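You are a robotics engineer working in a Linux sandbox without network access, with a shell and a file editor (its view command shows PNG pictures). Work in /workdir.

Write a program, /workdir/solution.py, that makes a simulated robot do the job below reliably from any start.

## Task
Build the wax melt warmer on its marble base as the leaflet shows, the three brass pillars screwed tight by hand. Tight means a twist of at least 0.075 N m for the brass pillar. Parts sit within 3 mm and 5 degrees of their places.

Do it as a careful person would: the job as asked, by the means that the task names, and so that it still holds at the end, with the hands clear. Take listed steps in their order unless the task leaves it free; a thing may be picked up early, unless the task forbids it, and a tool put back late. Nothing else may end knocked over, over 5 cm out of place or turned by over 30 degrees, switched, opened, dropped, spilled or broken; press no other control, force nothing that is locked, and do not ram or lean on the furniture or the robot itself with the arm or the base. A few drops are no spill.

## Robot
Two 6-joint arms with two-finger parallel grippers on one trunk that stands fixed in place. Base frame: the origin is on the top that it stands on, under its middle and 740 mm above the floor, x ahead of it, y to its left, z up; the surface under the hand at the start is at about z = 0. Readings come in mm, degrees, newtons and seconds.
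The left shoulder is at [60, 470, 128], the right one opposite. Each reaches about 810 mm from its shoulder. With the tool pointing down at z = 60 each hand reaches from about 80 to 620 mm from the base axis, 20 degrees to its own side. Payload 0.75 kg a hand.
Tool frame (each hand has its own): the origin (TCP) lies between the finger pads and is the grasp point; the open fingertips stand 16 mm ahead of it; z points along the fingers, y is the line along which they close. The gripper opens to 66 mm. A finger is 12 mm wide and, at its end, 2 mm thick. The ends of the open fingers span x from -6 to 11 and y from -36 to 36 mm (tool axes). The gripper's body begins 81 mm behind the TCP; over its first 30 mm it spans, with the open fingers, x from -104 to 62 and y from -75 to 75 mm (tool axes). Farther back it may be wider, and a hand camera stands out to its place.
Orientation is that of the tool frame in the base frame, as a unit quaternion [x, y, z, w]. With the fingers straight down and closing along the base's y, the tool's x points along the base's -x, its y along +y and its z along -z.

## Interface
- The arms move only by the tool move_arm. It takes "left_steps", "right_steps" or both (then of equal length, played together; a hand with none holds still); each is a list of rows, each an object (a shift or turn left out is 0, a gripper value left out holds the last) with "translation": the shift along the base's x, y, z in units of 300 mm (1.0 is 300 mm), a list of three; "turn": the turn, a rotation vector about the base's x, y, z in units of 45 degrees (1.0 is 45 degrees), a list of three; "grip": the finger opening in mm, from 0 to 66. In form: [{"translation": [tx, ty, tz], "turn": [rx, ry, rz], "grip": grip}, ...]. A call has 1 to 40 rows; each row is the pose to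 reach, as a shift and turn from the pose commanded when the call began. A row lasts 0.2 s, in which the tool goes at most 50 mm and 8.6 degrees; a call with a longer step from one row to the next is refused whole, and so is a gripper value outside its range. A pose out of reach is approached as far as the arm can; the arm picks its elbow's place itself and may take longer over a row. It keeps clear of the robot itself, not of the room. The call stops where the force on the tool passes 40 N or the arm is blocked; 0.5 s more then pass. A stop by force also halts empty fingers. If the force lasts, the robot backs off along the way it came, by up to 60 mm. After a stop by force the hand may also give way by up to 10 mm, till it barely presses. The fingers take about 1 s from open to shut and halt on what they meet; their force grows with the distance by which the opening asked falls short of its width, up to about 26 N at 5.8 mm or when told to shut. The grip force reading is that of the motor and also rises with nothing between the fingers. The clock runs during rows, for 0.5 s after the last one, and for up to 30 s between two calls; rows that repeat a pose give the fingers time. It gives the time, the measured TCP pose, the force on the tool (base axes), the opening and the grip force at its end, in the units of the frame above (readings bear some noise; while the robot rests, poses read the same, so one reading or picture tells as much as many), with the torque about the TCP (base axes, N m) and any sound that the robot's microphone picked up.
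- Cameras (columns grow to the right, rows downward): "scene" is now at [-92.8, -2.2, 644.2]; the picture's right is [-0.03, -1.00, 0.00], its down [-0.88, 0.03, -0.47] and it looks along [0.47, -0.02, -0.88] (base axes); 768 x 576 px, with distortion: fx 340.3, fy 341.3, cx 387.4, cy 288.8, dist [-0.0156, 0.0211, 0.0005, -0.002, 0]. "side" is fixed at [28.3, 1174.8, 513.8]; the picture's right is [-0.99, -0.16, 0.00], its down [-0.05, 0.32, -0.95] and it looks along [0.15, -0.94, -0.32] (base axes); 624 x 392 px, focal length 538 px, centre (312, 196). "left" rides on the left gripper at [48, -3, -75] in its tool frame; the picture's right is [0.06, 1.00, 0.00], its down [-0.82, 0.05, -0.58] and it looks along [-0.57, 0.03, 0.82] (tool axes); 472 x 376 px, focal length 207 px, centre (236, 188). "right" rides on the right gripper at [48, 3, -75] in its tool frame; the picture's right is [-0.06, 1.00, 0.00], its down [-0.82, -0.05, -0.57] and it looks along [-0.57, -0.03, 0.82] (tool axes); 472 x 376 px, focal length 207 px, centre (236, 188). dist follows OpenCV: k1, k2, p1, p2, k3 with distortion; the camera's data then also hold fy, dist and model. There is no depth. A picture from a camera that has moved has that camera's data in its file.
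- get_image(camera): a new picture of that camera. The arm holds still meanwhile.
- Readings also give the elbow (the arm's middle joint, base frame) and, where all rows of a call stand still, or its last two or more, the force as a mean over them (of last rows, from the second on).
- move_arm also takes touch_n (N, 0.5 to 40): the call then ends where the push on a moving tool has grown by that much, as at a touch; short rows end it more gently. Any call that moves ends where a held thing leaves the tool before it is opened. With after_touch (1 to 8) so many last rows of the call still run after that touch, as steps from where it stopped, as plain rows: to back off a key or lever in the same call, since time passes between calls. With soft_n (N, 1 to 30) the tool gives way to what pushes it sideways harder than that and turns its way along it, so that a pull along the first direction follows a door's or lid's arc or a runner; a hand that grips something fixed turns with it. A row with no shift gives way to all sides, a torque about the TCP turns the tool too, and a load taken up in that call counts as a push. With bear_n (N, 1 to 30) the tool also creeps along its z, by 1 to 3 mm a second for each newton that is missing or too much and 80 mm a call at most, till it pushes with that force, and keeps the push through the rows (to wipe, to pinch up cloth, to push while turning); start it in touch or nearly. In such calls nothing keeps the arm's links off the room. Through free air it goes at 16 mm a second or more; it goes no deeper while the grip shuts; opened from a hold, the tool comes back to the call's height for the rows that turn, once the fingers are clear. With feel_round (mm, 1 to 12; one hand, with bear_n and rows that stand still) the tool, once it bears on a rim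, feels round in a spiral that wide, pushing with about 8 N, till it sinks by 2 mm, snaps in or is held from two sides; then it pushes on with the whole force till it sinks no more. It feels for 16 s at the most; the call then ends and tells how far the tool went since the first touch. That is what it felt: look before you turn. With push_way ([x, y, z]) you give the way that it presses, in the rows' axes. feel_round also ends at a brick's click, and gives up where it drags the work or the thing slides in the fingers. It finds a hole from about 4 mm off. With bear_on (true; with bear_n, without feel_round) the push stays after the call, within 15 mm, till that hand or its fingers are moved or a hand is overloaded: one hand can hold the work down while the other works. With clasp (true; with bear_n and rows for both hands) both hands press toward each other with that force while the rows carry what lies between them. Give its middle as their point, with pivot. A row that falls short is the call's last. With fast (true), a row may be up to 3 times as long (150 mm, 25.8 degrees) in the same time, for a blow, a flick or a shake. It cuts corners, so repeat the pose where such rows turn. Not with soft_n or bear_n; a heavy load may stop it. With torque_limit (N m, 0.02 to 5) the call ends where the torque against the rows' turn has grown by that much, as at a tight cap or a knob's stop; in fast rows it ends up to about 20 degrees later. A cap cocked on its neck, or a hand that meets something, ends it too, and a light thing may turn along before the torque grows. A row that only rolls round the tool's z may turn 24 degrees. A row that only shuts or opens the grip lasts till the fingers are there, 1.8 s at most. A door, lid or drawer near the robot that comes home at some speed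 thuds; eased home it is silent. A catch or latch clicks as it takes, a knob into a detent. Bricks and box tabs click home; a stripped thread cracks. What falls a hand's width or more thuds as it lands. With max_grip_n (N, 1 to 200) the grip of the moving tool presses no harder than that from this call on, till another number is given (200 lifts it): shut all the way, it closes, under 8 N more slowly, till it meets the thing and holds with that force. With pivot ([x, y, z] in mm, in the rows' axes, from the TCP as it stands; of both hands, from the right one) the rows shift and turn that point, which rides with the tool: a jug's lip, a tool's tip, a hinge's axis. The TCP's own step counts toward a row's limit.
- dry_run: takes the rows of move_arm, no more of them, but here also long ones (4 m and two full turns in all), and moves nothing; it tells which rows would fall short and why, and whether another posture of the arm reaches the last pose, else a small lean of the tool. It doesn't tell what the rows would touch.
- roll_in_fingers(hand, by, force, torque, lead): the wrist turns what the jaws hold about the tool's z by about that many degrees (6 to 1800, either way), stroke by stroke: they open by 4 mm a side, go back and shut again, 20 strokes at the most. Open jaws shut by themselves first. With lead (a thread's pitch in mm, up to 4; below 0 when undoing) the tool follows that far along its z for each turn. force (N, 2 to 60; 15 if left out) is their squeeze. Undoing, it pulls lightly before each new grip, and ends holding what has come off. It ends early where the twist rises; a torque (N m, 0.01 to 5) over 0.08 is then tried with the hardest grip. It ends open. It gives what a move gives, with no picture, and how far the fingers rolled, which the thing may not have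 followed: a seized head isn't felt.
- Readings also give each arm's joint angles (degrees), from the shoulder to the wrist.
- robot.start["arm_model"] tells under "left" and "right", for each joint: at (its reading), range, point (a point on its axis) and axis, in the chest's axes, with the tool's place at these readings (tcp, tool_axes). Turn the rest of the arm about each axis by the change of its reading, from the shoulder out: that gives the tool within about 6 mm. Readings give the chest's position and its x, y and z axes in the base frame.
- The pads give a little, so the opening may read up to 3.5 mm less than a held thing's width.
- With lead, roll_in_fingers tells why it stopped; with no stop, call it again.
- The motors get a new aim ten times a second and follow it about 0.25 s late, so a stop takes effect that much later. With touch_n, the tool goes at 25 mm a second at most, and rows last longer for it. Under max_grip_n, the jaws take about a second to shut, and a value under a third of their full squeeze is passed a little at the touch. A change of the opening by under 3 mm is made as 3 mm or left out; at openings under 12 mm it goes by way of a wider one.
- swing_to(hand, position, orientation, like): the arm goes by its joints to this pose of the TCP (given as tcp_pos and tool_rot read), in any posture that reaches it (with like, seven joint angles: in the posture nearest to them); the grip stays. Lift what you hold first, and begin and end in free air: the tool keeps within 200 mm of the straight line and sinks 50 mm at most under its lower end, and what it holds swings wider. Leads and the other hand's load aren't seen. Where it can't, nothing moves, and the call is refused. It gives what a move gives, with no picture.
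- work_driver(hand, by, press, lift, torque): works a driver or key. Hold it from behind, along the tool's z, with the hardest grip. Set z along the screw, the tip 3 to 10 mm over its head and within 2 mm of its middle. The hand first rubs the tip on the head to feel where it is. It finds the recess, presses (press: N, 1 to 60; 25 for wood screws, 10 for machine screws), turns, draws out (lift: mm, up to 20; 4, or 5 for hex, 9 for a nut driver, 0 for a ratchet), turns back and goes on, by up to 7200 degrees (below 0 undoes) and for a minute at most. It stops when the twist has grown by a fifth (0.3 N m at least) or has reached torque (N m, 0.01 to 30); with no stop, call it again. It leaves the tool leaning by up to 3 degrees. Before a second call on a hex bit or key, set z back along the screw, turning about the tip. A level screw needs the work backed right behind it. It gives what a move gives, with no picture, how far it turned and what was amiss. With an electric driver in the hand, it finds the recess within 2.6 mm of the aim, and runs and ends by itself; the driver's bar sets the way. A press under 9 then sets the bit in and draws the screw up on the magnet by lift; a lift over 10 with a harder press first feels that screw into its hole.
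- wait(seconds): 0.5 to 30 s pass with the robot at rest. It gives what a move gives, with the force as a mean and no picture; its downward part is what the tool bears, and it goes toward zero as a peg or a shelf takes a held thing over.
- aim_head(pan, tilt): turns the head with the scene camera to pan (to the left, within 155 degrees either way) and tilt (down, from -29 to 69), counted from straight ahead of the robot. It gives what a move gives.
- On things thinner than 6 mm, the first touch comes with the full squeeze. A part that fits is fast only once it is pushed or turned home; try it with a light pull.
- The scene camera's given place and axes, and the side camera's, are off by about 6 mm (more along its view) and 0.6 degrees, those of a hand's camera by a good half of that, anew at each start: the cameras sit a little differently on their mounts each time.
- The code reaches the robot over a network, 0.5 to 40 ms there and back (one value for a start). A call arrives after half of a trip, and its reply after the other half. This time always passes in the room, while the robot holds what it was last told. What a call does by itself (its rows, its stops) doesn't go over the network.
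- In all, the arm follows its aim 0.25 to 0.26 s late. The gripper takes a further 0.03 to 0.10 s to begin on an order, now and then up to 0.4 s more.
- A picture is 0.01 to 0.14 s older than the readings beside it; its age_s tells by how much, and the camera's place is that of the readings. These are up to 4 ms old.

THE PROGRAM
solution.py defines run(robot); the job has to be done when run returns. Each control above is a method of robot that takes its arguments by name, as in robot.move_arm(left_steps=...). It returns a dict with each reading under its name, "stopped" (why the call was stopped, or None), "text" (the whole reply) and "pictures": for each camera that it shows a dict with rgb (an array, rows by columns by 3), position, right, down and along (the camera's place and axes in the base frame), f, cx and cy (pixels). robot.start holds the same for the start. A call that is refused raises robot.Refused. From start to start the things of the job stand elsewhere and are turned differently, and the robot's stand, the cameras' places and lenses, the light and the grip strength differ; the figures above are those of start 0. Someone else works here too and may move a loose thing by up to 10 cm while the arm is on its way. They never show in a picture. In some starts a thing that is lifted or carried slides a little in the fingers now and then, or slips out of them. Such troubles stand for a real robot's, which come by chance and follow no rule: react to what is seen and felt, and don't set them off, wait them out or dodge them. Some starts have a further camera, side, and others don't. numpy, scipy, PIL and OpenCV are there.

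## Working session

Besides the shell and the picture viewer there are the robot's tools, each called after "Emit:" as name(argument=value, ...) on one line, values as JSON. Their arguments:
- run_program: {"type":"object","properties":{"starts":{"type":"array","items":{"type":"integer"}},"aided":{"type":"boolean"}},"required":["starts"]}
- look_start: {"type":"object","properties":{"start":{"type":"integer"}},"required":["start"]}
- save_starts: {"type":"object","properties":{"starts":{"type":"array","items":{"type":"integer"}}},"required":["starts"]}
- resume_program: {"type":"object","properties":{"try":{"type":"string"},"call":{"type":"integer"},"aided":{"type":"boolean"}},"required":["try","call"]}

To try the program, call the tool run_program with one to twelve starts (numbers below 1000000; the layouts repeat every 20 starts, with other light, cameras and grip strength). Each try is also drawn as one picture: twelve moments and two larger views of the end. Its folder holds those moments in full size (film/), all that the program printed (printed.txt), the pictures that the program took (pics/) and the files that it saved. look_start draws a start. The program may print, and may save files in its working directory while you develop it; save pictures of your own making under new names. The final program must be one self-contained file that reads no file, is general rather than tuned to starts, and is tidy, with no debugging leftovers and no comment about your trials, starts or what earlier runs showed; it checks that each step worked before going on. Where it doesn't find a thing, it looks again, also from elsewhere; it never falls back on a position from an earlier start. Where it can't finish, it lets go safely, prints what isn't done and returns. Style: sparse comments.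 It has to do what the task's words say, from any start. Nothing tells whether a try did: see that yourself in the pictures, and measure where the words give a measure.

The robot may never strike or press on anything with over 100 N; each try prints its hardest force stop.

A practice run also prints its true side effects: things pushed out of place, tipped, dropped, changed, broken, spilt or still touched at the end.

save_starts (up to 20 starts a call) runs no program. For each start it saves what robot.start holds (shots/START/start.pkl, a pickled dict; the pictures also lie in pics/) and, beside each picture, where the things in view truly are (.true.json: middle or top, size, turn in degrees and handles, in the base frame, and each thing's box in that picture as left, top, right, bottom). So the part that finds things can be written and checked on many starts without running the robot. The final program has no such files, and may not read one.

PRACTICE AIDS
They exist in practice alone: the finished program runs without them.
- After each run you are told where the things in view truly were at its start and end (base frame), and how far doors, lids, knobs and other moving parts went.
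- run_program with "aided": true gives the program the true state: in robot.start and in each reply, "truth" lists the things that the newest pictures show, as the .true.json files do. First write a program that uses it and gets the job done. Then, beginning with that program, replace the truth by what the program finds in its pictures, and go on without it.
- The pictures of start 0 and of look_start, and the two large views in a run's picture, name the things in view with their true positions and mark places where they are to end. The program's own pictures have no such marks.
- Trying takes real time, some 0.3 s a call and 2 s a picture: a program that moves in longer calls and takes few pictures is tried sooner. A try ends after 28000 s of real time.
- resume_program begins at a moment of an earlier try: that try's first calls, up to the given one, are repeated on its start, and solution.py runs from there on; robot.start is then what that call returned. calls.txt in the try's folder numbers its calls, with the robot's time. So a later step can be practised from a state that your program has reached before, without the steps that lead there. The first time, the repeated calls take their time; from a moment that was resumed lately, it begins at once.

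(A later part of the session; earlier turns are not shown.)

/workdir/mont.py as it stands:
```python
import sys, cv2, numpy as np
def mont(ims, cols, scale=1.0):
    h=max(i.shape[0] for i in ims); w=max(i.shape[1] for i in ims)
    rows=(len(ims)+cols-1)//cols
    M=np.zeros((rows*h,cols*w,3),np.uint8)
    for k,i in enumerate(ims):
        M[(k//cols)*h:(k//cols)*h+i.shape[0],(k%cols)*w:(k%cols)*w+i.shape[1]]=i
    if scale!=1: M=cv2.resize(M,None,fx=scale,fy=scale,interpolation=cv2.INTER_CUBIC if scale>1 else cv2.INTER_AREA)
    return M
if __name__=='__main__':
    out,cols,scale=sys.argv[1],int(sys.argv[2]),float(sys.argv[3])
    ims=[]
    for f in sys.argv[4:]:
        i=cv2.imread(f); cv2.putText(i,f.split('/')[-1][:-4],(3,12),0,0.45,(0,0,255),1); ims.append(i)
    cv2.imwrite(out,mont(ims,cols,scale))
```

```bash
cd /workdir && cat src/a_kin.py src/b_vision.py
```

```text
import copy

import cv2
import numpy as np
from scipy.ndimage import map_coordinates
from scipy.optimize import least_squares
from scipy.spatial import ConvexHull
from scipy.spatial.transform import Rotation

# Lengths are in mm, angles in degrees, poses are 4x4 matrices in the robot's base frame.

UP = np.array([0.0, 0.0, 1.0])
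DOWN = np.diag([-1.0, 1.0, -1.0])
UPPER, FORE, HAND, CRANK = 305.85, 300.0, 199.7, 11.23
REACH = 599.0
norm = np.linalg.norm


def rot(v):
    return cv2.Rodrigues(np.radians(np.array(v, float)))[0]


def rotvec(R):
    v = np.array([R[2, 1] - R[1, 2], R[0, 2] - R[2, 0], R[1, 0] - R[0, 1]]) / 2
    if np.trace(R) < -0.9:
        return Rotation.from_matrix(R).as_rotvec(degrees=True)
    return v * heading([(np.trace(R) - 1) / 2, norm(v)]) / max(norm(v), 1e-15)


def rz(a):
    return rot([0, 0, a])


def ry(a):
    return rot([0, a, 0])


def pose(R, p):
    T = np.eye(4)
    T[:3, :3], T[:3, 3] = R, p
    return T


def flat(x, y, z=0.0, yaw=0.0):
    return pose(rz(yaw), [x, y, z])


def inv(T):
    return pose(T[:3, :3].T, -T[:3, :3].T @ T[:3, 3])


def apply(T, P):
    return np.asarray(P, float) @ T[:3, :3].T + T[:3, 3]


def gap(A, B):
    """Shift and turn, in base axes, that take pose A to pose B."""
    return np.r_[B[:3, 3] - A[:3, 3], rotvec(B[:3, :3] @ A[:3, :3].T)]


def nudge(T, d):
    return pose(rot(d[3:6]) @ T[:3, :3], T[:3, 3] + d[:3])


def raised(T, dz):
    return flat(0, 0, dz) @ T


def wrap(a, period=360.0):
    return (a + period / 2) % period - period / 2


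def heading(v):
    return np.degrees(np.arctan2(v[1], v[0]))


def lean(T):
    return np.degrees(np.arccos(min(1.0, abs(T[2, 2]))))


def fk(shoulder, q):
    A = rz(q[0])
    p = shoulder + A @ ry(q[1] + CRANK)[:, 2] * UPPER
    A = A @ ry(q[1] + q[2])
    p = p + A[:, 2] * FORE
    A = A @ rz(q[3]) @ ry(q[4]) @ rz(q[5])
    return pose(A, p + A[:, 2] * HAND)


def stretch(shoulder, T):
    return norm(T[:3, 3] - T[:3, 2] * HAND - shoulder)


def ik(shoulder, T):
    w = T[:3, 3] - T[:3, 2] * HAND - shoulder
    bend = np.arccos(np.clip((w @ w - UPPER ** 2 - FORE ** 2) / (2 * UPPER * FORE), -1, 0.98))
    lift = heading([UPPER + FORE * np.cos(bend), FORE * np.sin(bend)])
    q0, q1, q2 = heading(w), heading([w[2], norm(w[:2])]) - lift - CRANK, np.degrees(bend) + CRANK
    W = (rz(q0) @ ry(q1 + q2)).T @ T[:3, :3]
    return np.array([q0, q1, q2, heading(W[:, 2]), heading([W[2, 2], norm(W[:2, 2])]), heading([-W[2, 0], W[2, 1]])])


def jacobian(shoulder, q):
    T = fk(shoulder, q)
    return np.array([gap(T, fk(shoulder, q + d)) for d in np.eye(6) * 0.02]).T / 0.02


# ---- Vision: outlines of known shapes are fitted to colour edges ----

# Weights of red, green and blue (each over the brightness) and of the log brightness.
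TINTS = dict(brass=(0, 1, -1, 0), marble=(0, -1, 1, 0), teal=(-1, 1.3, -0.3, 0), red=(1, -1, 0, 0),
             purple=(0.3, -1, 0.7, 0), amber=(0.8, -0.4, -0.4, 0), wood=(1, -1, 0, -0.4),
             black=(0, 0, 0, -0.6), white=(-0.5, -0.7, 1.2, 0))


class View:
    def __init__(self, picture, T=None):
        self.rgb = np.asarray(picture["rgb"])
        self.f = np.array([picture["f"], picture.get("fy", picture["f"])])
        self.c = np.array([picture["cx"], picture["cy"]]) - 0.5
        if picture.get("dist") is not None:
            K = np.array([[self.f[0], 0, self.c[0]], [0, self.f[1], self.c[1]], [0, 0, 1]])
            self.rgb = cv2.undistort(self.rgb, K, np.array(picture["dist"], float))
        axes = np.array([picture["right"], picture["down"], picture["along"]]).T
        self.T = pose(rot(rotvec(axes)), picture["position"]) if T is None else T
        self.solids = []
        self.maps = {}

    def tint(self, name, blur=0.0):
        if (name, blur) not in self.maps:
            if blur:
                m = cv2.GaussianBlur(self.tint(name), (0, 0), blur)
            else:
                x = cv2.GaussianBlur(self.rgb.astype(np.float32), (0, 0), 0.6)
                y = x.mean(2) + 12
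                m = x @ np.float32(TINTS[name][:3]) / y + np.log(y) * TINTS[name][3]
            self.maps[name, blur] = m
        return self.maps[name, blur]

    def pixels(self, P):
        C = apply(inv(self.T), P)
        return C[..., :2] / np.maximum(C[..., 2:], 1) * self.f + self.c

    def framed(self, uv):
        return ((uv > 3) & (uv < np.array(self.rgb.shape[1::-1]) - 4)).all(-1)

    def hidden(self, P, solids, tint=None):
        """Which points lie behind one of these (piece, pose) pairs, or before one of this tint."""
        out = np.zeros(len(P), bool)
        clear = 1 - 2.5 / norm(P - self.T[:3, 3], axis=1)
        for piece, T in solids:
            W = inv(T)
            eye = apply(W, self.T[:3, 3])
            rate = (apply(W, P) - eye) @ piece.planes[:, :3].T
            t = (piece.halo - piece.planes @ np.r_[eye, 1]) / np.where(rate == 0, 1e-9, rate)
            enter = np.where(rate < 0, t, 0).max(1)
            out |= enter < np.minimum(np.where(rate >= 0, t, 9).min(1), 9 if tint and piece.tint == tint else clear)
        return out


class Piece:
    """The convex hull of some points. Its outline counts in a range of heights, and where it lies within another's."""

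    def __init__(self, points, tint=None, sign=1, solid=True, heights=(-1e9, 1e9), within=None, halo=0.5):
        self.P, self.tint, self.sign, self.within, self.halo = points, tint, sign, within, halo
        self.heights = np.array(heights)
        self.planes = np.unique(ConvexHull(points).equations.round(4), axis=0) if solid else None

    def at(self, T):
        piece = copy.copy(self)
        piece.P, piece.heights = apply(T, self.P), self.heights + T[2, 3]
        piece.within = None if self.within is None else apply(T, self.within)
        piece.planes = None if self.planes is None else self.planes @ inv(T)
        return piece


def lathe(*profile, at=(0, 0), n=48):
    a = np.arange(n) * 2 * np.pi / n
    unit = np.c_[np.cos(a), np.sin(a)] * (1 + (np.pi / n) ** 2 / 3)
    return np.vstack([np.c_[unit * r + at, np.full(n, z)] for r, z in profile])


def box(xs, ys, zs):
    return np.array([[x, y, z] for x in xs for y in ys for z in zs], float)


def solids(model, T):
    return [(piece, T) for piece in model if piece.planes is not None]


def sample(image, uv):
    return map_coordinates(image, [uv[..., 1].ravel(), uv[..., 0].ravel()], order=1, mode="nearest").reshape(uv.shape[:-1])


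def silhouette(view, P):
    uv = view.pixels(P)
    k = cv2.convexHull(uv.astype(np.float32), returnPoints=False)[:, 0]
    side = np.roll(uv[k], -1, 0) - uv[k]
    length = norm(side, axis=1) + 1e-9
    return k, uv[k], length, side[:, ::-1] * [1, -1] / length[:, None]


def outline(view, model, T, spacing=3.0, masked=True):
    """For each piece: points of its visible outline (in the thing's frame) and their normals in the picture."""
    out = []
    for piece in model:
        if not piece.tint:
            continue
        world = apply(T, piece.P)
        k, _, length, normal = silhouette(view, world)
        ends = np.r_[0, np.cumsum(length)]
        along = np.arange(spacing / 2, ends[-1], max(spacing, ends[-1] / 800))
        i = np.searchsorted(ends, along) - 1
        depth = np.maximum(apply(inv(view.T), world[k])[:, 2], 1)
        a = (along - ends[i]) / length[i]
        a = (a * depth[i] / (a * depth[i] + (1 - a) * np.roll(depth, -1)[i]))[:, None]
        P = piece.P[k[i]] * (1 - a) + piece.P[np.roll(k, -1)[i]] * a
        world = apply(T, P)
        uv = view.pixels(world)
        ok = (P[:, 2] > piece.heights[0]) & (P[:, 2] < piece.heights[1])
        others = [s for s in solids(model, T) if s[0] is not piece] + (view.solids if masked else [])
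        ok[ok] = ~view.hidden(world[ok], others, piece.planes is not None and piece.tint)
        if masked:
            ok &= view.framed(uv)
        if piece.within is not None:
            _, corner, _, out_of = silhouette(view, apply(T, piece.within))
            ok &= (uv @ out_of.T - (corner * out_of).sum(1)).max(1) < 0
        if ok.any():
            out.append((piece, P[ok], normal[i[ok]] * piece.sign))
    return out


def edges(view, tint, uv, normal, reach):
    """Offset along each normal, and strength, of the nearest fall in this tint."""
    t = np.arange(-reach - 1.5, reach + 1.6, 0.5)
    line = uv[:, None] + t[:, None] * normal[:, None]
    across = (normal[:, ::-1] * [1, -1])[:, None]
    profile = sum(sample(view.tint(tint), line + s * across) for s in (-1, 0, 1)) / 3
    fall = profile[:, :-4] - profile[:, 4:]
    before, here, after, t = fall[:, :-2], fall[:, 1:-1], fall[:, 2:], t[3:-3]
    peaks = np.where((here >= before) & (here > after), np.maximum(here, 0), 0)
    best = np.arange(len(uv)), np.argmax(np.sqrt(peaks) * (1 - 0.5 * (t / reach) ** 2), 1)
    a, b, c = before[best], here[best], after[best]
    return t[best[1]] + 0.25 * np.clip((a - c) / np.minimum(a - 2 * b + c, -1e-6), -1, 1), peaks[best]


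def search(view, model, T, radius, step, yaws=(0,), blur=1.5):
    """The best place for the outline among level shifts and turns of T, and its score."""
    g = np.arange(-round(radius / step), round(radius / step) + 1) * step
    shifts = np.array([[x, y, 0] for x in g for y in g if np.hypot(x, y) <= radius + step / 2])
    best = (-1.0, T)
    for yaw in yaws:
        turned = nudge(T, [0, 0, 0, 0, 0, yaw])
        total, count = np.zeros(len(shifts)), 1
        for piece, P, normal in outline(view, model, turned, 5, masked=False):
            uv = view.pixels(apply(turned, P) + shifts[:, None])
            m = view.tint(piece.tint, blur)
            fall = sample(m, uv - normal * blur) - sample(m, uv + normal * blur)
            total += (np.maximum(fall / (abs(fall) + 0.08), -0.4) * view.framed(uv)).sum(1)
            count += len(P)
        i = np.argmax(total)
        if total[i] / count > best[0]:
            best = (total[i] / count, nudge(turned, np.r_[shifts[i], 0, 0, 0]))
    return best


def fit(view, model, T, sigma, reaches=(6, 4, 3, 2, 2), frame=None):
    """Refine a pose whose doubt in a frame is sigma. Gives it, the share of the outline that matches, and the count."""
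    x, prior = np.zeros(7), np.diag(np.r_[sigma, 0.3] ** -2.0)
    frame = T if frame is None else frame
    local = inv(frame) @ T

    def moved(x):
        return frame @ pose(rot(x[3:6]), x[:3]) @ local

    for reach in reaches:
        found = [(P, n) + edges(view, p.tint, view.pixels(apply(moved(x), P)), n, reach)
                 for p, P, n in outline(view, model, moved(x))]
        if not found:
            return T, 0.0, 0
        P, normal, offset, strength = (np.concatenate(column) for column in zip(*found))

        def across(x):
            return (view.pixels(apply(moved(x), P)) * normal).sum(1) + x[6]

        target = across(x) - x[6] + offset
        J = np.array([across(x + d) - across(x) for d in np.eye(7) * 0.02]).T / 0.02
        for tolerance in (0.5, 0.35, 0.25):
            miss = across(x) - target
            weight = np.clip(strength / 0.1, 0, 1) * (strength > 0.03) / (1 + (miss / (tolerance * reach)) ** 2) ** 2
            x = x - np.linalg.solve(J.T @ (J * weight[:, None]) + prior, J.T @ (weight * miss) + prior @ x)
    good = (strength > 0.03) & (abs(across(x) - target) < 1.2)
    return moved(x), good.mean(), good.sum()
```

```bash
cd /workdir && cat src/c_models.py src/d_arm.py
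```

```text
# ---- The things, each with its origin in the middle of its underside ----

DECK, SLOT_R, STUD_R = 18.0, 39.0, 56.0
THIRDS = (0, 120, 240)
RACK_PLACES = (-50, 0, 50)


def rim(r, z, tint, sign=1, at=(0, 0), n=48):
    return Piece(lathe((r, z), at=at, n=n), tint, sign, solid=False)


def sector(r0, r1, z0, z1, angle):
    return np.array([rz(angle + a) @ [r, 0, z] for a in (-15, 15) for r in (r0, r1 / np.cos(np.radians(15))) for z in (z0, z1)])


BASE = ([Piece(box((SLOT_R - 4.5, SLOT_R + 4.5), (-37, 37), (DECK, 30)) @ rz(a + 60).T, "brass") for a in THIRDS]
        + [Piece(lathe((26.75, DECK), (26.75, 23.2)), "brass", halo=-1.5),
           Piece(lathe((70, 0), (70, DECK - 1.3), (68.7, DECK)), "marble", halo=-1.5),
           Piece(lathe((24.6, 23.2)), "brass", -1, False, within=lathe((23.6, DECK)))])
HOLDER = [rim(22.5, 26, "teal"), Piece(lathe((23, 0), (23, 25.5)), halo=0.2)]
LIGHT = [rim(17.9, 16, "red"), Piece(lathe((19, 0), (19, 16)), halo=0.2)]
PILLAR = [Piece(lathe((6.5, 0), (6.5, 95), n=24), "brass", halo=1.0), Piece(lathe((3, 95), (3, 101), (1, 105), n=8))]
PANE = [Piece(box((-33.7, 33.7), (-1.5, 1.5), (0, 76)), "amber")]
PLATE = ([Piece(lathe((68.2, 0), (68.2, 5.5)), "black", solid=False), rim(24.85, 16.5, "white", -1)]
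         + [rim(3.9, 5.8, "white", -1, rz(a)[:2, 0] * STUD_R, 16) for a in THIRDS]
         + [Piece(sector(25.5, r, 0, z, a), halo=0) for r, z in ((67, 5), (27, 16.5)) for a in range(0, 360, 30)])
DISH = [rim(30, 21, "white"), Piece(lathe((24, 0), (30, 6.5), (30, 22)), halo=-0.5)]
WAX = [Piece(lathe((15.5, 0), (16.6, 17.6), (9, 20)), "purple")]
BLOCK = [Piece(box((-20.7, 20.7), (-74.8, 74.8), (0, 22)), "wood", halo=-1)]
STAND = ([Piece(box((-45, 45), (-75, 75), (0, 10)), "wood", halo=-1)]
         + [Piece(box((-40, 40), (y - 6, y + 6), (10, 24)), halo=0) for y in RACK_PLACES])
LEAFLET = [Piece(np.array([[x, y, z] for y in (-210, 210) for x, z in ((0, 0), (193, 265), (196, 263), (4, 0))]),
                 "white", heights=(-1, 70))]
FINGER = np.array([[17.09, 21.69, -31.04], [7.7, 0.66, 15.85], [-1.62, -0.07, 13.88], [-22.1, 5.66, -42.42],
                   [19, 45, -50], [19, 45, -66], [-30, 8, -66], [-30, 45, -66]])
ROBOT = ([Piece(lathe((105, 0), (105, 20), at=(60, y), n=12)) for y in (-470, 470)]
         + [Piece(lathe((70, 0), (70, 150), at=(60, y), n=12)) for y in (-470, 470)]
         + [Piece(np.vstack([lathe((50, 0), (50, 80), n=12), lathe((25, 640), at=(-150, 0), n=12)]))])


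def fingers(opening):
    return [Piece((FINGER + [0, opening / 2, 0]) * [1, side, 1], halo=1.0) for side in (1, -1)]


def finger_edges(opening):
    return [Piece(piece.P[:4], "black", solid=False, heights=(-25, 20)) for piece in fingers(opening)]


def hand_balls(opening):
    """Balls (x, y, z, radius) that cover the hand, in the tool frame."""
    finger = [(2, 2, 11, 5), (2, 5, 0, 8), (7, 11, -20, 9), (-9, 9, -20, 9), (10, 20, -45, 12), (-14, 18, -45, 12),
              (8, 28, -70, 14), (-14, 28, -70, 14)]
    balls = [(x, side * (y + opening / 2), z, r) for x, y, z, r in finger for side in (1, -1)]
    balls += [(x, y, -98, 18) for x in (-15, 15) for y in (-50, -25, 0, 25, 50)]
    return np.array(balls + [(48, 0, -78, 14), (-88, 10, -110, 19), (-88, -10, -110, 19), (-55, 0, -125, 22),
                             (0, 0, -145, 45), (0, 0, -200, 45)], float)


class Thing:
    """A thing that stands on the table, sits on another thing or is held by an arm."""

    def __init__(self, name, model, colour, size, period=None, width=0.0, grip=0.0, force=200):
        self.name, self.model, self.colour, self.size, self.period = name, model, np.array(colour), size, period
        self.width, self.grip, self.force = width, grip, force
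        self.height = max(piece.P[:, 2].max() for piece in model)
        self.parent, self.local, self.children = None, np.eye(4), []

    @property
    def T(self):
        return self.parent.T @ self.local if self.parent else self.local

    def put(self, T, parent=None):
        if self.parent:
            self.parent.children.remove(self)
        if parent:
            parent.children.append(self)
        self.parent, self.local = parent, inv(parent.T) @ T if parent else T

    def family(self):
        return [self] + [thing for child in self.children for thing in child.family()]

    def assembly(self):
        return self.model + [piece.at(child.local) for child in self.children for piece in child.assembly()]

    def root(self):
        return self.parent.root() if isinstance(self.parent, Thing) else self

    def yaws(self, step):
        return np.arange(0, self.period, step) if self.period else [0]


# ---- Arms ----

MOUNTS = dict(left=pose(rot([-28.08, -26.47, 83.62]), [47.75, -2.9, -75.21]),
              right=pose(rot([-26.84, -28.56, 90.19]), [48.01, 3.11, -75.19]))


class Arm:
    """An arm whose joint offsets and camera mount are measured, and whose joint friction is fed forward."""

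    def __init__(self, robot, side):
        self.robot, self.side = robot, side
        self.sign = 1 if side == "left" else -1
        self.shoulder = np.array([60.0, 470.0 * self.sign, 128.0])
        self.offset, self.mount, self.finger_mount = np.zeros(6), MOUNTS[side], MOUNTS[side]
        self.width = np.array([0.34, 1.0, 0.8, 0.2, 0.35, 0.3])
        self.slack, self.way = np.zeros(6), np.zeros(6)
        self.children, self.parked = [], False
        self.read(robot.start)

    def read(self, reply):
        q = np.array(reply[self.side + "_joint angles"])[[0, 1, 3, 4, 5, 6]]
        q = q * ([-1, 1, 1, -1, 1, -1] if self.side == "left" else 1)
        J = jacobian(self.shoulder, q)[:3]
        miss = reply[self.side + "_tcp_pos"] - fk(self.shoulder, q)[:3, 3]
        self.q = q + J.T @ np.linalg.solve(J @ J.T + np.eye(3), miss)
        self.opening = reply[self.side + "_opening"]
        self.reply = reply

    @property
    def T(self):
        return fk(self.shoulder, self.q + self.offset)

    def azimuth(self, p):
        return heading(p[:2] - self.shoulder[:2])

    def aim(self, p, yaw=0.0, tilt=0.0):
        """The tool at p, turned by yaw from the arm's own direction and tilted to point away from the shoulder."""
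        return pose(rz(self.azimuth(p)) @ ry(-tilt) @ rz(yaw) @ DOWN, p)

    def reaches(self, T, margin=0.0):
        q = ik(self.shoulder, T)
        return (stretch(self.shoulder, T) < REACH - margin and -95 < q[1] < 66 and q[2] < 165
                and abs(q[3]) < 100 and 10 < q[4] < 121 and abs(q[5]) < 160)

    def eased(self, T, pivot=None):
        """T, tilted about a point to face away from the shoulder as far as it takes to reach it."""
        pivot = T[:3, 3] if pivot is None else pivot
        axis = rz(self.azimuth(pivot))[:, 1]
        for tilt in range(60):
            R = rot(-tilt * axis)
            E = pose(R, pivot - R @ pivot) @ T
            if stretch(self.shoulder, E) < REACH and ik(self.shoulder, E)[4] < 120:
                break
        return E

    def polar(self, T):
        """Radius, azimuth and height of the tool, then its tilt (two numbers) and roll in the arm's plane."""
        p, a = T[:3, 3], self.azimuth(T[:3, 3])
        R = rz(-a) @ T[:3, :3] @ DOWN
        swing = np.cross(UP, R[:, 2])
        swing *= heading([R[2, 2], norm(swing)]) / max(norm(swing), 1e-12)
        return np.r_[norm(p[:2] - self.shoulder[:2]), a, p[2], swing[:2], heading((rot(-swing) @ R)[:, 0])]

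    def between(self, start, goal, shares):
        a, b = self.polar(start), self.polar(goal)
        return [pose(rz(w[1]) @ rot([w[3], w[4], 0]) @ rz(w[5]) @ DOWN, np.r_[self.shoulder[:2], w[2]] + rz(w[1])[:, 0] * w[0])
                for w in a + np.outer(shares, b - a)]

    def path(self, start, goal, speed):
        length = max(norm(goal[:3, 3] - start[:3, 3]), norm((self.polar(goal) - self.polar(start))[3:]) * 3.5)
        n = int(max(2, np.ceil(length / speed * 7.5), min(6, np.sqrt(length) * 1.3)))
        t = np.arange(1, n + 1) / n
        return self.between(start, goal, t * t * (3 - 2 * t))

    def band(self, q):
        """Middle and half width of each joint's dead band between command and rest."""
        load = np.sin(np.radians(q[1] + CRANK)) + 0.55 * np.sin(np.radians(q[1] + q[2]))
        return np.array([0, -0.9 * load, 0, 0, 0, 0]), self.width * [1, 0.9 + abs(load), 1, 1, 1, 1] / 2

    def send(self, commands, hold=2, grip=None, **options):
        """Play joint commands as rows; the first one stands for what is commanded now."""
        poses = [fk(self.shoulder, commands[0])]
        for a, b in zip(commands, commands[1:]):
            step = gap(fk(self.shoulder, a), fk(self.shoulder, b))
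            n = int(max(norm(step[:3]) / 45, norm(step[3:]) / 7.5)) + 1
            poses += [fk(self.shoulder, a + (b - a) * (i + 1) / n) for i in range(n)]
        poses += poses[-1:] * hold
        while len(poses) > 1:
            steps = [gap(poses[0], T) for T in poses[1:41]]
            n = next((i for i, d in enumerate(steps) if norm(d[3:]) > 75), len(steps))
            rows = [dict(translation=list(d[:3] / 300), turn=list(d[3:] / 45)) for d in steps[:n]]
            if grip is not None:
                rows[0]["grip"] = float(grip)
            self.read(self.robot.move_arm(**{self.side + "_steps": rows}, **options))
            if self.reply["stopped"]:
                return False
            poses = poses[n:]
        return True

    def move(self, *goals, speed=150, **options):
        start, poses, self.parked = self.T, [], False
        for goal in goals:
            poses += self.path(start, goal, speed)
            start = goal
        aim, slack, way = self.q.copy(), self.slack, self.way.copy()
        run, commands = np.zeros(6), [self.q + self.band(self.q)[0] + slack]
        for T in poses:
            q = ik(self.shoulder, T) - self.offset
            middle, half = self.band(q)
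            go, sense = abs(q - aim) > 0.04, np.sign(q - aim)
            run[go & (sense != way)] = 0
            run[go] += abs(q - aim)[go]
            way[go], aim[go] = sense[go], q[go]
            slack = np.where(go, way * half, slack)
            commands.append(aim + middle + slack)
        done = self.send(commands, **options)
        middle, half = self.band(self.q)
        slid = (run > 0) & (run - (aim - self.q) * way > 0.06)
        self.slack, self.way = np.where(slid, way * half, np.clip(commands[-1] - middle - self.q, -half, half)), way
        return done

    def settle(self, goal, point, tolerance, tries=5):
        """Correct until a point that rides with the tool is that close, sideways, to where the goal puts it."""
        local = apply(inv(goal), point)
        for attempt in range(tries + 1):
            miss = apply(self.T, local) - point
            if attempt == tries or (norm(miss[:2]) < tolerance and abs(miss[2]) < 1.2 + tolerance and norm(gap(self.T, goal)[3:]) < 1.5):
                return miss
            self.move(goal, speed=40)

    def grip(self, opening, force=200):
        self.send([self.q], hold=6, grip=opening, max_grip_n=force)

    def look(self):
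        view = View(self.robot.get_image(camera=self.side)["pictures"][self.side], self.T @ self.mount)
        view.solids = solids(fingers(self.opening), self.T)
        return view

    def find_mount(self, picture):
        """The open fingers in the hand's picture tell where its camera sits."""
        view, model = View(picture, self.mount), finger_edges(self.opening)
        _, T = max((search(view, model, flat(0, 0, z), 8, 1, blur=3) for z in range(-8, 9, 2)), key=lambda r: r[0])
        T, share, _ = fit(view, model, T, [4, 4, 4, 0.4, 0.4, 0.4], (8, 6, 4, 3, 2, 2))
        self.mount = self.finger_mount = inv(T) @ self.mount
        return share


def calibrate(arms, sightings):
    """Fit joint offsets and mounts to (arm, joint angles, base in the camera's frame). Gives the base and the worst miss."""
    doubt = np.tile([1.2, 1.5, 2, 2.5, 2.5, 2.5, 0.5, 0.5, 0.5, 0.25, 0.25, 0.25], len(arms))

    def misses(x):
        base, own = flat(x[-3], x[-2], 0, x[-1]), dict(zip(arms, x[:-3].reshape(-1, 12)))
        return np.concatenate([gap(base, fk(arm.shoulder, q + own[arm][:6]) @ nudge(arm.finger_mount, own[arm][6:]) @ seen)
                               / [0.5, 0.5, 0.8, 0.4, 0.4, 0.25] for arm, q, seen in sightings] + [x[:-3] / doubt])

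    arm, q, seen = sightings[0]
    first = fk(arm.shoulder, q) @ arm.mount @ seen
    x = least_squares(misses, np.r_[0 * doubt, first[:2, 3], heading(first[:, 0])], loss="soft_l1", f_scale=2).x
    for arm, own in zip(arms, x[:-3].reshape(-1, 12)):
        arm.offset, arm.mount = own[:6], nudge(arm.finger_mount, own[6:])
    return flat(x[-3], x[-2], 0, x[-1]), abs(misses(x)).max()
```

```bash
cd /workdir && cat src/e_scene.py src/f_job.py
```

```text
# ---- The table as the head camera sees it ----

CELL = 3.0
TABLE = np.stack(np.meshgrid(np.arange(60, 690, CELL), np.arange(-560, 560, CELL), [0.0], indexing="ij"), -1)[:, :, 0]


def find_leaflet(view):
    _, T = max((search(view, LEAFLET, flat(520, y), 150, 5, range(-16, 17, 4), blur=2.5) for y in (-100, 50, 200)),
               key=lambda found: found[0])
    return fit(view, LEAFLET, T, [10, 10, 0.1, 0.01, 0.01, 4])[0]


def open_table(view):
    """The cells of the table that no known thing covers in this picture."""
    covered = np.zeros(view.rgb.shape[:2], np.uint8)
    for piece, T in view.solids:
        cv2.fillConvexPoly(covered, silhouette(view, apply(T, piece.P))[1].round().astype(np.int32), 1)
    uv = view.pixels(TABLE)
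    return view.framed(uv) & (sample(cv2.dilate(covered, np.ones((5, 5))).astype(np.float32), uv) == 0)


def table_colours(view, free):
    """Log brightness, red over green and green over blue of each cell, against the bare table's."""
    logs = np.log(cv2.GaussianBlur(view.rgb.astype(np.float32), (0, 0), 0.7) + 12)
    r, g, b = (sample(logs[..., c], view.pixels(TABLE)) for c in range(3))
    colours = np.stack([(r + g + b) / 3, r - g, g - b], -1)
    return colours - np.median(colours[free], 0)


def find_on_table(view, thing):
    """The best match for a thing among the spots that have its colour and size, with its score."""
    free = open_table(view)
    off = (table_colours(view, free) - thing.colour) / ([0.25, 0.05, 0.05] + abs(thing.colour) * [0, 0.25, 0.15])
    alike = (np.exp(-(off ** 2).sum(-1) / 2) * free).astype(np.float32)
    width = thing.size / CELL
    spots = cv2.GaussianBlur(alike, (0, 0), 0.6 * width) - cv2.GaussianBlur(alike, (0, 0), 1.5 * width)
    peaks = np.argwhere((spots == cv2.dilate(spots, np.ones((13, 13)))) & (spots > max(0.03, 0.25 * spots.max())))
    strength = spots[tuple(peaks.T)]
    model, best = thing.assembly(), (0.0, None)
    for i in np.argsort(-strength)[:4]:
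        spot = TABLE[tuple(peaks[i])]
        spot = spot + (view.T[:3, 3] - spot) * min(thing.height, 18) / view.T[2, 3]
        _, T = search(view, model, flat(*spot[:2]), 57 if thing.period else 18, 3, thing.yaws(6))
        T = fit(view, model, T, [4, 4, 0.1, 0.01, 0.01, 4 if thing.period else 0.01], (3, 2, 2))[0]
        score = search(view, model, T, 0, 1, blur=1.0)[0] * min(1.0, strength[i] / 0.25) ** 0.5
        best = max(best, (score, T), key=lambda found: found[0])
    return best


def make_things():
    wood, white = (-0.75, 0.19, 0.14), (0.08, -0.08, -0.18)
    things = dict(base=Thing("marble base", BASE, white, 70, 120),
                  stand=Thing("pane stand", STAND, wood, 50, 180),
                  block=Thing("pillar block", BLOCK, wood, 25, 180),
                  plate=Thing("top plate", PLATE, (-0.96, -0.1, -0.24), 68, 120, width=55.5, grip=23),
                  holder=Thing("teal holder", HOLDER, (-0.45, -0.62, -0.23), 23, width=46, grip=26),
                  light=Thing("night light", LIGHT, (-0.45, 0.75, -0.11), 18, width=38, grip=24.5, force=15),
                  dish=Thing("melt dish", DISH, white, 30, width=60, grip=25),
                  wax=Thing("wax melt", WAX, (-0.2, 0.21, -0.73), 17, width=33, grip=23.5, force=15))
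    for y in RACK_PLACES:
        Thing("brass pillar", PILLAR, (-0.4, 0.2, 0.6), 8, width=14, grip=75).put(flat(0, y, 6), things["block"])
        Thing("amber pane", PANE, (-0.6, 0.47, 0.45), 30, 180, width=3, grip=62).put(flat(0, y, 10), things["stand"])
    return things


# ---- The job ----

class Trouble(Exception):
    pass


class Room:
    """Distances from balls to a set of convex pieces."""

    def __init__(self, pieces):
        planes = [piece.planes @ inv(T) for piece, T in pieces]
        self.planes, self.starts = np.vstack(planes), np.cumsum([0] + [len(p) for p in planes[:-1]])

    def gaps(self, T, balls):
        d = apply(T, balls[:, :3]) @ self.planes[:, :3].T + self.planes[:, 3]
        return (np.maximum.reduceat(d, self.starts, axis=1) - balls[:, 3:]).min(0)


def level(T, z=0.0):
    return flat(T[0, 3], T[1, 3], z, heading(T[:, 0]))


def grasp_of(thing, direction, tilt):
    """The tool in the thing's frame."""
    R = rz(direction) @ ry(-tilt) @ DOWN
    return pose(R, UP * (thing.grip - 10 + 0.08 * tilt) - R @ [2 if thing.width > 20 else 0, 0, 10])


def open_width(thing):
    return min(66.0, thing.width + 18)


class Job:
    def __init__(self, robot):
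        self.robot = robot
        self.left, self.right = self.arms = [Arm(robot, "left"), Arm(robot, "right")]
        self.things = make_things()
        self.base = self.things["base"]
        self.all = [thing for root in self.things.values() for thing in root.family()]
        self.fixed, self.head_shift = solids(ROBOT, np.eye(4)), np.zeros(3)
        self.leaflet = None

    # -- Looking --

    def pieces(self, skip=()):
        return self.fixed + solids(LEAFLET, self.leaflet) + [s for thing in self.all if thing not in skip
                                                             for s in solids(thing.model, thing.T)]

    def head_view(self):
        for arm in self.arms:
            self.park(arm)
        view = View(self.robot.get_image(camera="scene")["pictures"]["scene"])
        view.T[:3, 3] += self.head_shift
        return view

    def survey(self, wanted):
        """Find these things on the table with the head camera."""
        view = self.head_view()
        if self.leaflet is None:
            self.leaflet = find_leaflet(view)
        unknown = [thing for root in wanted for thing in root.family()]
        for thing in wanted:
            view.solids = self.pieces(unknown)
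            score, T = find_on_table(view, thing)
            if score < 0.15:
                raise Trouble("the %s is not to be seen" % thing.name)
            thing.put(level(T))
            unknown = [other for other in unknown if other not in thing.family()]

    def sight(self, view, thing, radius, sigma=(5, 5, 1, 0.4, 0.4, 3)):
        """Look for a standing thing, with what is on it, near where it was; if it is there, note its pose."""
        own, model = view.solids, thing.assembly()
        view.solids = own + [s for other in self.all if other not in thing.family() for s in solids(other.model, other.T)]
        start = thing.T if thing.parent else level(thing.T)
        sigma = np.multiply(sigma, [1, 1, 1, 1, 1, 1 if thing.period else 0.01])
        T = start
        if radius:
            _, T = search(view, model, T, radius, 2 + radius / 40, range(-8, 9, 4) if thing.period else [0], blur=2)
        if radius and thing.period == 120:
            _, T = search(view, model, T, 2, 2, range(-60, 60, 2))
        T, share, count = fit(view, model, T, sigma)
        view.solids = own
        if share < 0.6 or count < 20:
            return False
        thing.put(T, thing.parent)
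        return True

    def viewpoint(self, arm, point, yaw=0.0, back=10.0, distance=120.0):
        """A free pose from which the hand's camera sees this point."""
        room, balls = Room(self.pieces(arm.children)), self.balls(arm)
        for distance in np.arange(distance, distance + 130, 15):
            T = arm.aim(point, yaw)
            T = arm.eased(T @ pose(np.eye(3), [back, 0, -distance]), point)
            if room.gaps(T, balls).min() > 20:
                break
        return T

    def calibrate(self):
        for _ in range(3):
            sightings = []
            for arm in self.arms:
                for yaw, back, distance in ((0, 10, 170), (-80, 10, 130), (80, 10, 130), (0, 110, 130), (0, 0, 110)):
                    self.travel(arm, self.viewpoint(arm, apply(self.base.T, UP * DECK), yaw, back, distance))
                    view, known = arm.look(), self.base.T
                    first = not any(who is arm for who, _, _ in sightings)
                    if self.sight(view, self.base, 60 if first else 25, (20, 20, 20, 5, 5, 5)):
                        sightings.append((arm, arm.q, inv(view.T) @ self.base.T))
                        known, miss = calibrate(self.arms, sightings)
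                    self.base.put(known)
            if all(sum(who is arm for who, _, _ in sightings) >= 3 for arm in self.arms) and miss < 6:
                return
            self.survey([self.base])
        raise Trouble("the hands' cameras could not be tuned on the base")

    # -- Moving about --

    def balls(self, arm, opening=None):
        balls = hand_balls(arm.opening if opening is None else opening)
        for thing in arm.children:
            P = np.vstack([piece.P[::1 + len(piece.P) // 24] for piece in thing.model] + [np.outer(range(0, int(thing.height), 15), UP)])
            balls = np.vstack([balls, np.c_[apply(thing.local, P), np.full(len(P), 1.0)]])
        return balls

    def lifted(self, arm, T, dz):
        """T raised; where that is out of reach, tilted about the lowest point of the hand or of what it holds."""
        T = raised(T, dz)
        return arm.eased(T, apply(T, arm.children[0].local[:3, 3] if arm.children else [0, 0, 16]))

    def travel(self, arm, goal, **options):
        """Up, across at the least height that clears everything, and down."""
        for other in self.arms:
            if other is not arm:
                self.park(other)
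        self.cross(arm, goal, **options)

    def cross(self, arm, goal, **options):
        start, room, balls = arm.T, Room(self.pieces(arm.children)), self.balls(arm, max(arm.opening, options.get("grip", 0)))
        routes = []
        for z in [0] + list(range(60, 340, 20)):
            a, b = (self.lifted(arm, T, z - T[2, 3]) if z > T[2, 3] else T for T in (start, goal))
            legs = [(start, a), (b, goal)]
            worst = min(room.gaps(T, balls).min() for T in arm.between(a, b, np.linspace(0, 1, 25)))
            ends = min(room.gaps(T, balls).min() for leg in legs for T in arm.between(*leg, [0.25, 0.5, 0.75]))
            routes.append((min(worst, ends + 15), [T for T in (a, b) if T is not start and T is not goal]))
            if worst > 22:
                break
        if not arm.move(*max(routes, key=lambda route: route[0])[1], goal, speed=130 if arm.children else 200, **options):
            raise Trouble("the %s arm was stopped: %s" % (arm.side, arm.reply["stopped"]))

    def park(self, arm):
        goal = arm.aim(arm.shoulder + [230, arm.sign * 20, 130])
        if arm.parked:
            return
        if self.leaflet is None:
            arm.move(goal, speed=200)
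        else:
            self.cross(arm, goal)
        arm.parked = True

    # -- Choosing an arm and a grasp --

    def effort(self, arm, T, lift, room, balls):
        """What speaks against this tool pose with a straight lift from it; infinite if it cannot be."""
        if not (arm.reaches(T) and arm.reaches(raised(T, lift))):
            return np.inf
        gaps = np.min([room.gaps(raised(T, dz), balls) for dz in (0, 20, 40)], 0)
        if gaps.min() < 1:
            return np.inf
        roll = abs(ik(arm.shoulder, T)[5])
        return (np.maximum(0, 16 - gaps) ** 2).sum() * 0.2 + 0.05 * roll + max(0, stretch(arm.shoulder, raised(T, lift)) - 585) * 0.3

    def plan(self, thing, seats, parent, arms=None, tilts=(0, 8, 15, 22, 30, 38)):
        """The best (effort, arm, grasp, seat) to take a thing to one of these seats on its parent, or on the table."""
        rooms = [Room(self.pieces([thing, below])) for below in (thing.parent, parent)]
        balls = [hand_balls(open_width(thing)), hand_balls(min(66, thing.width + 6))]
        best, known = (np.inf, None, None, None), {}
        for tilt in tilts:
            for arm in arms or self.arms:
                for direction in (0, 180) if thing.period == 180 else np.arange(0, 360, 15) - heading(thing.T[:, 0]):
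                    grasp = grasp_of(thing, direction, tilt)
                    taking = tilt + self.effort(arm, level(thing.T, thing.T[2, 3]) @ grasp, 22 if thing.parent else 10, rooms[0], balls[0])
                    for seat in seats if taking < best[0] else ():
                        T = (parent.T @ seat if parent else seat) @ grasp
                        key = (arm, *T.round(1).flat)
                        if key not in known:
                            known[key] = self.effort(arm, T, 16, rooms[1], balls[1])
                        if taking + known[key] < best[0]:
                            best = (taking + known[key], arm, grasp, seat)
        return best

    # -- Taking and setting down --

    def pick(self, arm, thing, grasp):
        """Take a thing; False if it is not where it was thought to be, or did not come up."""
        root, planned = thing.root(), thing.T
        over = thing.height - thing.grip + 42
        for attempt in range(3):
            self.travel(arm, self.lifted(arm, level(thing.T, thing.T[2, 3]) @ grasp, over), grip=open_width(thing))
            view, before = arm.look(), thing.T
            if not self.sight(view, root, 45 if attempt == 0 else 12):
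                self.survey([root])
                return False
            moved = gap(planned, thing.T)
            if norm(moved[:3]) > 15 or abs(moved[5]) > 8:
                return False
            if norm(gap(before, thing.T)[:2]) < 2.5:
                break
        goal = level(thing.T, thing.T[2, 3]) @ grasp
        arm.move(raised(goal, 10), goal, speed=70)
        arm.settle(goal, goal[:3, 3], 0.8, 3)
        arm.grip(0, thing.force)
        home = thing.parent, thing.T
        if abs(arm.opening + 1.5 - thing.width) > 3.5:
            arm.grip(open_width(thing))
            arm.move(self.lifted(arm, goal, over))
            return False
        T = thing.T
        T = nudge(T, np.r_[-arm.T[:3, 1] * apply(inv(arm.T) @ T, UP * thing.grip)[1], 0, 0, 0])
        thing.put(T, arm)
        self.in_hand(arm.look(), arm)
        arm.move(raised(arm.T, 22), speed=50)
        return self.in_hand(arm.look(), arm)

    def in_hand(self, view, arm):
        """Measure how the held thing lies in the fingers."""
        thing = arm.children[0]
        T, share, count = fit(view, thing.model, thing.T, [1.5, 0.7, 1.5, 0.7, 1, 0.7], frame=arm.T @ flat(0, 0, 8))
        if share < 0.5:
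            return False
        thing.put(T, arm)
        return True

    def place(self, arm, thing, parent, seat, depth):
        """Lower the held thing into its seat, which is that deep; gives how far it stays above it."""
        def goal(dz):
            return raised(parent.T @ seat @ inv(thing.local), dz)

        self.travel(arm, self.lifted(arm, goal(0), depth + 22))
        for height in (depth + 8, depth + 3):
            view = arm.look()
            self.in_hand(view, arm)
            self.sight(view, parent, 6, (3, 3, 2, 0.6, 0.6, 2))
            arm.move(goal(height), speed=50)
        arm.settle(goal(depth + 3), apply(parent.T @ seat, UP * (depth + 3)), 0.6)
        arm.move(goal(-4), speed=25)
        return (inv(parent.T @ seat) @ thing.T)[:3, 3]

    def release(self, arm, thing, parent, seat):
        arm.grip(min(66, thing.width + 7))
        thing.put(parent.T @ seat, parent)
        arm.move(self.lifted(arm, arm.T, thing.height - thing.grip + 45), speed=70)
```

```bash
cd /workdir && cat e2.py dbg.py dev.py; tail -60 runs/009_start0/printed.txt
```

```text
def turns(seat): return [seat@flat(0,0,0,a) for a in range(0,360,15)]
def run(robot):
    J=Job(robot)
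    try:
        for a in J.arms: print(a.find_mount(robot.start['pictures'][a.side]))
        J.survey(list(J.things.values()))
        b0=J.base.T
        J.calibrate()
        print([a.offset for a in J.arms],J.base.T[:3,3])
        J.head_shift=J.base.T[:3,3]-b0[:3,3]; D=flat(*J.head_shift)
        for t in J.things.values():
            if t is not J.base: t.put(D@t.T)
        J.leaflet=D@J.leaflet
        T=J.things
        for thing,parent,seat,depth in ((T['holder'],J.base,flat(0,0,18),5.5),(T['light'],T['holder'],flat(0,0,16),10),(T['block'].children[0],J.base,flat(56,0,26),2)):
            for k in range(3):
                c,arm,G,S=J.plan(thing,turns(seat),parent,**(dict(tilts=(0,)) if depth==2 else {})); print(thing.name,c,arm.side,lean(G))
                if J.pick(arm,thing,G): break
            print('opening',arm.opening,arm.reply[arm.side+'_gripper_force'])
            print('placed',J.place(arm,thing,parent,S,depth),arm.reply[arm.side+'_ft_force'])
            if depth==2: break
            J.release(arm,thing,parent,S); J.sight(arm.look(),thing,0,(2,2,2,2,2,2)); print(thing.local[:3,3])
        print('CALLS')
        for k in range(4):
            o=robot.roll_in_fingers(hand=arm.side,by=720,force=15,torque=0.1,lead=1.0); arm.read(o); print(o['text'][:600]); print((inv(J.base.T)@thing.T)[:3,3]); arm.look()
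    finally: dump()


import pickle, sys
np.set_printoptions(suppress=True, linewidth=200, precision=1)
FITS, _fit, _send, _look, VIEWS = [], fit, Arm.send, Arm.look, {}
VERBOSE = True
def fit(view, model, T, sigma, reaches=(6, 4, 3, 2, 2), frame=None):
    r = _fit(view, model, T, sigma, reaches, frame)
    who = sys._getframe(1)
    if who.f_code.co_name not in ('find_on_table', 'find_leaflet', 'find_mount'):
        th = who.f_locals.get('thing'); name = th.name if th else ''
        VIEWS[id(view.rgb)] = view.rgb
        FITS.append(dict(who=who.f_code.co_name, name=name, rgb=view.rgb, f=view.f, c=view.c, cam=view.T.copy(), solids=list(view.solids), model=model, T0=T, T=r[0], sigma=sigma, frame=frame, share=r[1], count=r[2]))
        if VERBOSE: print('  fit%d' % (len(FITS) - 1), who.f_code.co_name, name, '%.2f %d' % r[1:], gap(T, r[0]))
    return r
def dump():
    import gzip
    class P(pickle.Pickler):
        def reducer_override(s, o):
            if isinstance(o, Piece): return dict, (dict(o.__dict__, pid=id(o)),)
            return NotImplemented
    with gzip.open('fits.pkl.gz', 'wb', 1) as f: P(f).dump(FITS)
from core import *
import pickle, json, glob, time
from mont import mont
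np.set_printoptions(suppress=True,linewidth=200,precision=2)
def draw(view, items, k=3, crop=True, pad=15, flip=True, label=None):
    im = cv2.resize(view.rgb[..., ::-1], None, fx=k, fy=k, interpolation=cv2.INTER_CUBIC)
    U=[]
    for model,T in items:
        for p,P,n in outline(view, model, T):
            for u in view.pixels(apply(T,P)):
                cv2.circle(im, tuple(((u + .5) * k - .5).round().astype(int).tolist()), 1 if k>1.5 else 0, (255, 0, 0) if p.tint not in('black','teal','purple') else (0,0,255), -1); U.append(u)
    if crop and U:
        U=np.array(U); a=(np.maximum((U.min(0)-pad)*k,0)).astype(int); b=((U.max(0)+pad)*k).astype(int)
        im=im[a[1]:b[1],a[0]:b[0]]
    im=np.ascontiguousarray(im[::-1, ::-1] if flip else im)
    if label: cv2.putText(im,label,(3,12),0,0.45,(0,0,255),1)
    return im
class Fake:
    def __init__(s,st): s.start=st
def start(s): return pickle.load(open(f'shots/{s}/start.pkl','rb'))
def truth(s):
    out=[]
    for f in glob.glob(f'shots/{s}/pics/000_*.true.json'):
        for t in json.load(open(f))['things']:
            if not any(o['name']==t['name'] and o['centre']==t['centre'] for o in out): out.append(t)
    return out
def loadfits(run):
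    import gzip
    F=pickle.load(gzip.open(glob.glob(f'runs/{run}*/fits.pkl.gz')[0]))
    memo={}
    def pc(d):
        if id(d) not in memo:
            p=Piece.__new__(Piece); p.__dict__.update(d); memo[id(d)]=p
        return memo[id(d)]
    for e in F:
        v=View.__new__(View); v.rgb,v.f,v.c,v.T,v.maps=e['rgb'],e['f'],e['c'],e['cam'],{}
        v.solids=[(pc(p),T) for p,T in e['solids']]; e['view']=v; e['model']=[pc(p) for p in e['model']]
    return F
def show(run,idx,cols=4,k=2,crop=True,out='v/a.png',scale=1,pad=25):
    F=loadfits(run) if isinstance(run,str) else run
    cv2.imwrite(out,mont([draw(F[i]['view'],[(F[i]['model'],F[i]['T'])],k=k,crop=crop,pad=pad,label=f"{i} {F[i]['who']} {F[i]['share']:.2f}") for i in idx],cols,scale))
right_joint angles: [63.2, 43.0, 0.0, 54.7, 4.5, 84.5, 175.1]
right_elbow: [172.1, -249.0, 307.0]
[ 55.5   4.7 -12.6]
time: 273.3
left_tcp_pos: [283.0, 484.1, 266.1]
left_tool_rot: [-0.062, 0.998, -0.014, -0.007]
left_ft_force: [1.0, 0.6, 0.6]
left_mean force: [0.23, -0.05, 0.02]
left_wrist_torque: [0.0, -0.01, 0.02]
left_opening: 44.7
left_gripper_force: 0.1
left_joint angles: [-5.1, -24.6, 0.0, 106.9, 1.6, 98.6, 2.2]
left_elbow: [-11.1, 463.8, 426.0]
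right_tcp_pos: [287.5, 17.2, 73.1]
right_tool_rot: [0.716, 0.696, -0.035, -0.03]
right_ft_force: [-1.8, -1.6, -1.2]
right_mean force: [0.27, 0.84, 0.29]
right_wrist_torque: [0.11, -0.08, 0.03]
right_opening: 63.1
right_gripper_force: 0.0
right_joint angles: [63
[55.7  6.2 -7.6]
time: 358.6
left_tcp_pos: [282.9, 484.1, 266.3]
left_tool_rot: [-0.061, 0.998, -0.014, -0.006]
left_ft_force: [0.4, -0.3, -0.5]
left_mean force: [-0.2, 0.06, -0.06]
left_wrist_torque: [0.02, -0.01, -0.02]
left_opening: 44.7
left_gripper_force: 0.0
left_joint angles: [-5.1, -24.7, 0.0, 106.9, 1.6, 98.6, 2.2]
left_elbow: [-11.1, 464.0, 425.1]
right_tcp_pos: [270.5, 20.6, 50.9]
right_tool_rot: [0.785, 0.617, -0.052, -0.034]
right_ft_force: [-8.8, -5.8, 0.3]
right_mean force: [-7.23, -5.81, -0.5]
right_wrist_torque: [0.18, 0.02, -0.04]
right_opening: 64.7
right_gripper_force: 0.1
right_joint angle
[ 65.   23.7 -30.3]
time: 424.5
left_tcp_pos: [282.9, 484.1, 266.4]
left_tool_rot: [-0.061, 0.998, -0.014, -0.006]
left_ft_force: [-0.8, 0.2, 0.5]
left_mean force: [0.08, 0.01, 0.13]
left_wrist_torque: [-0.03, 0.0, -0.01]
left_opening: 44.7
left_gripper_force: 0.1
left_joint angles: [-5.1, -24.7, 0.0, 106.9, 1.6, 98.6, 2.1]
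left_elbow: [-11.1, 464.0, 425.1]
right_tcp_pos: [281.5, 13.8, 52.3]
right_tool_rot: [0.816, 0.575, -0.049, -0.03]
right_ft_force: [-0.6, -1.6, -0.8]
right_mean force: [-0.17, -0.44, -0.34]
right_wrist_torque: [0.12, -0.02, -0.03]
right_opening: 65.9
right_gripper_force: 0.1
right_joint angles
[ 54.7  15.  -28.7]
```

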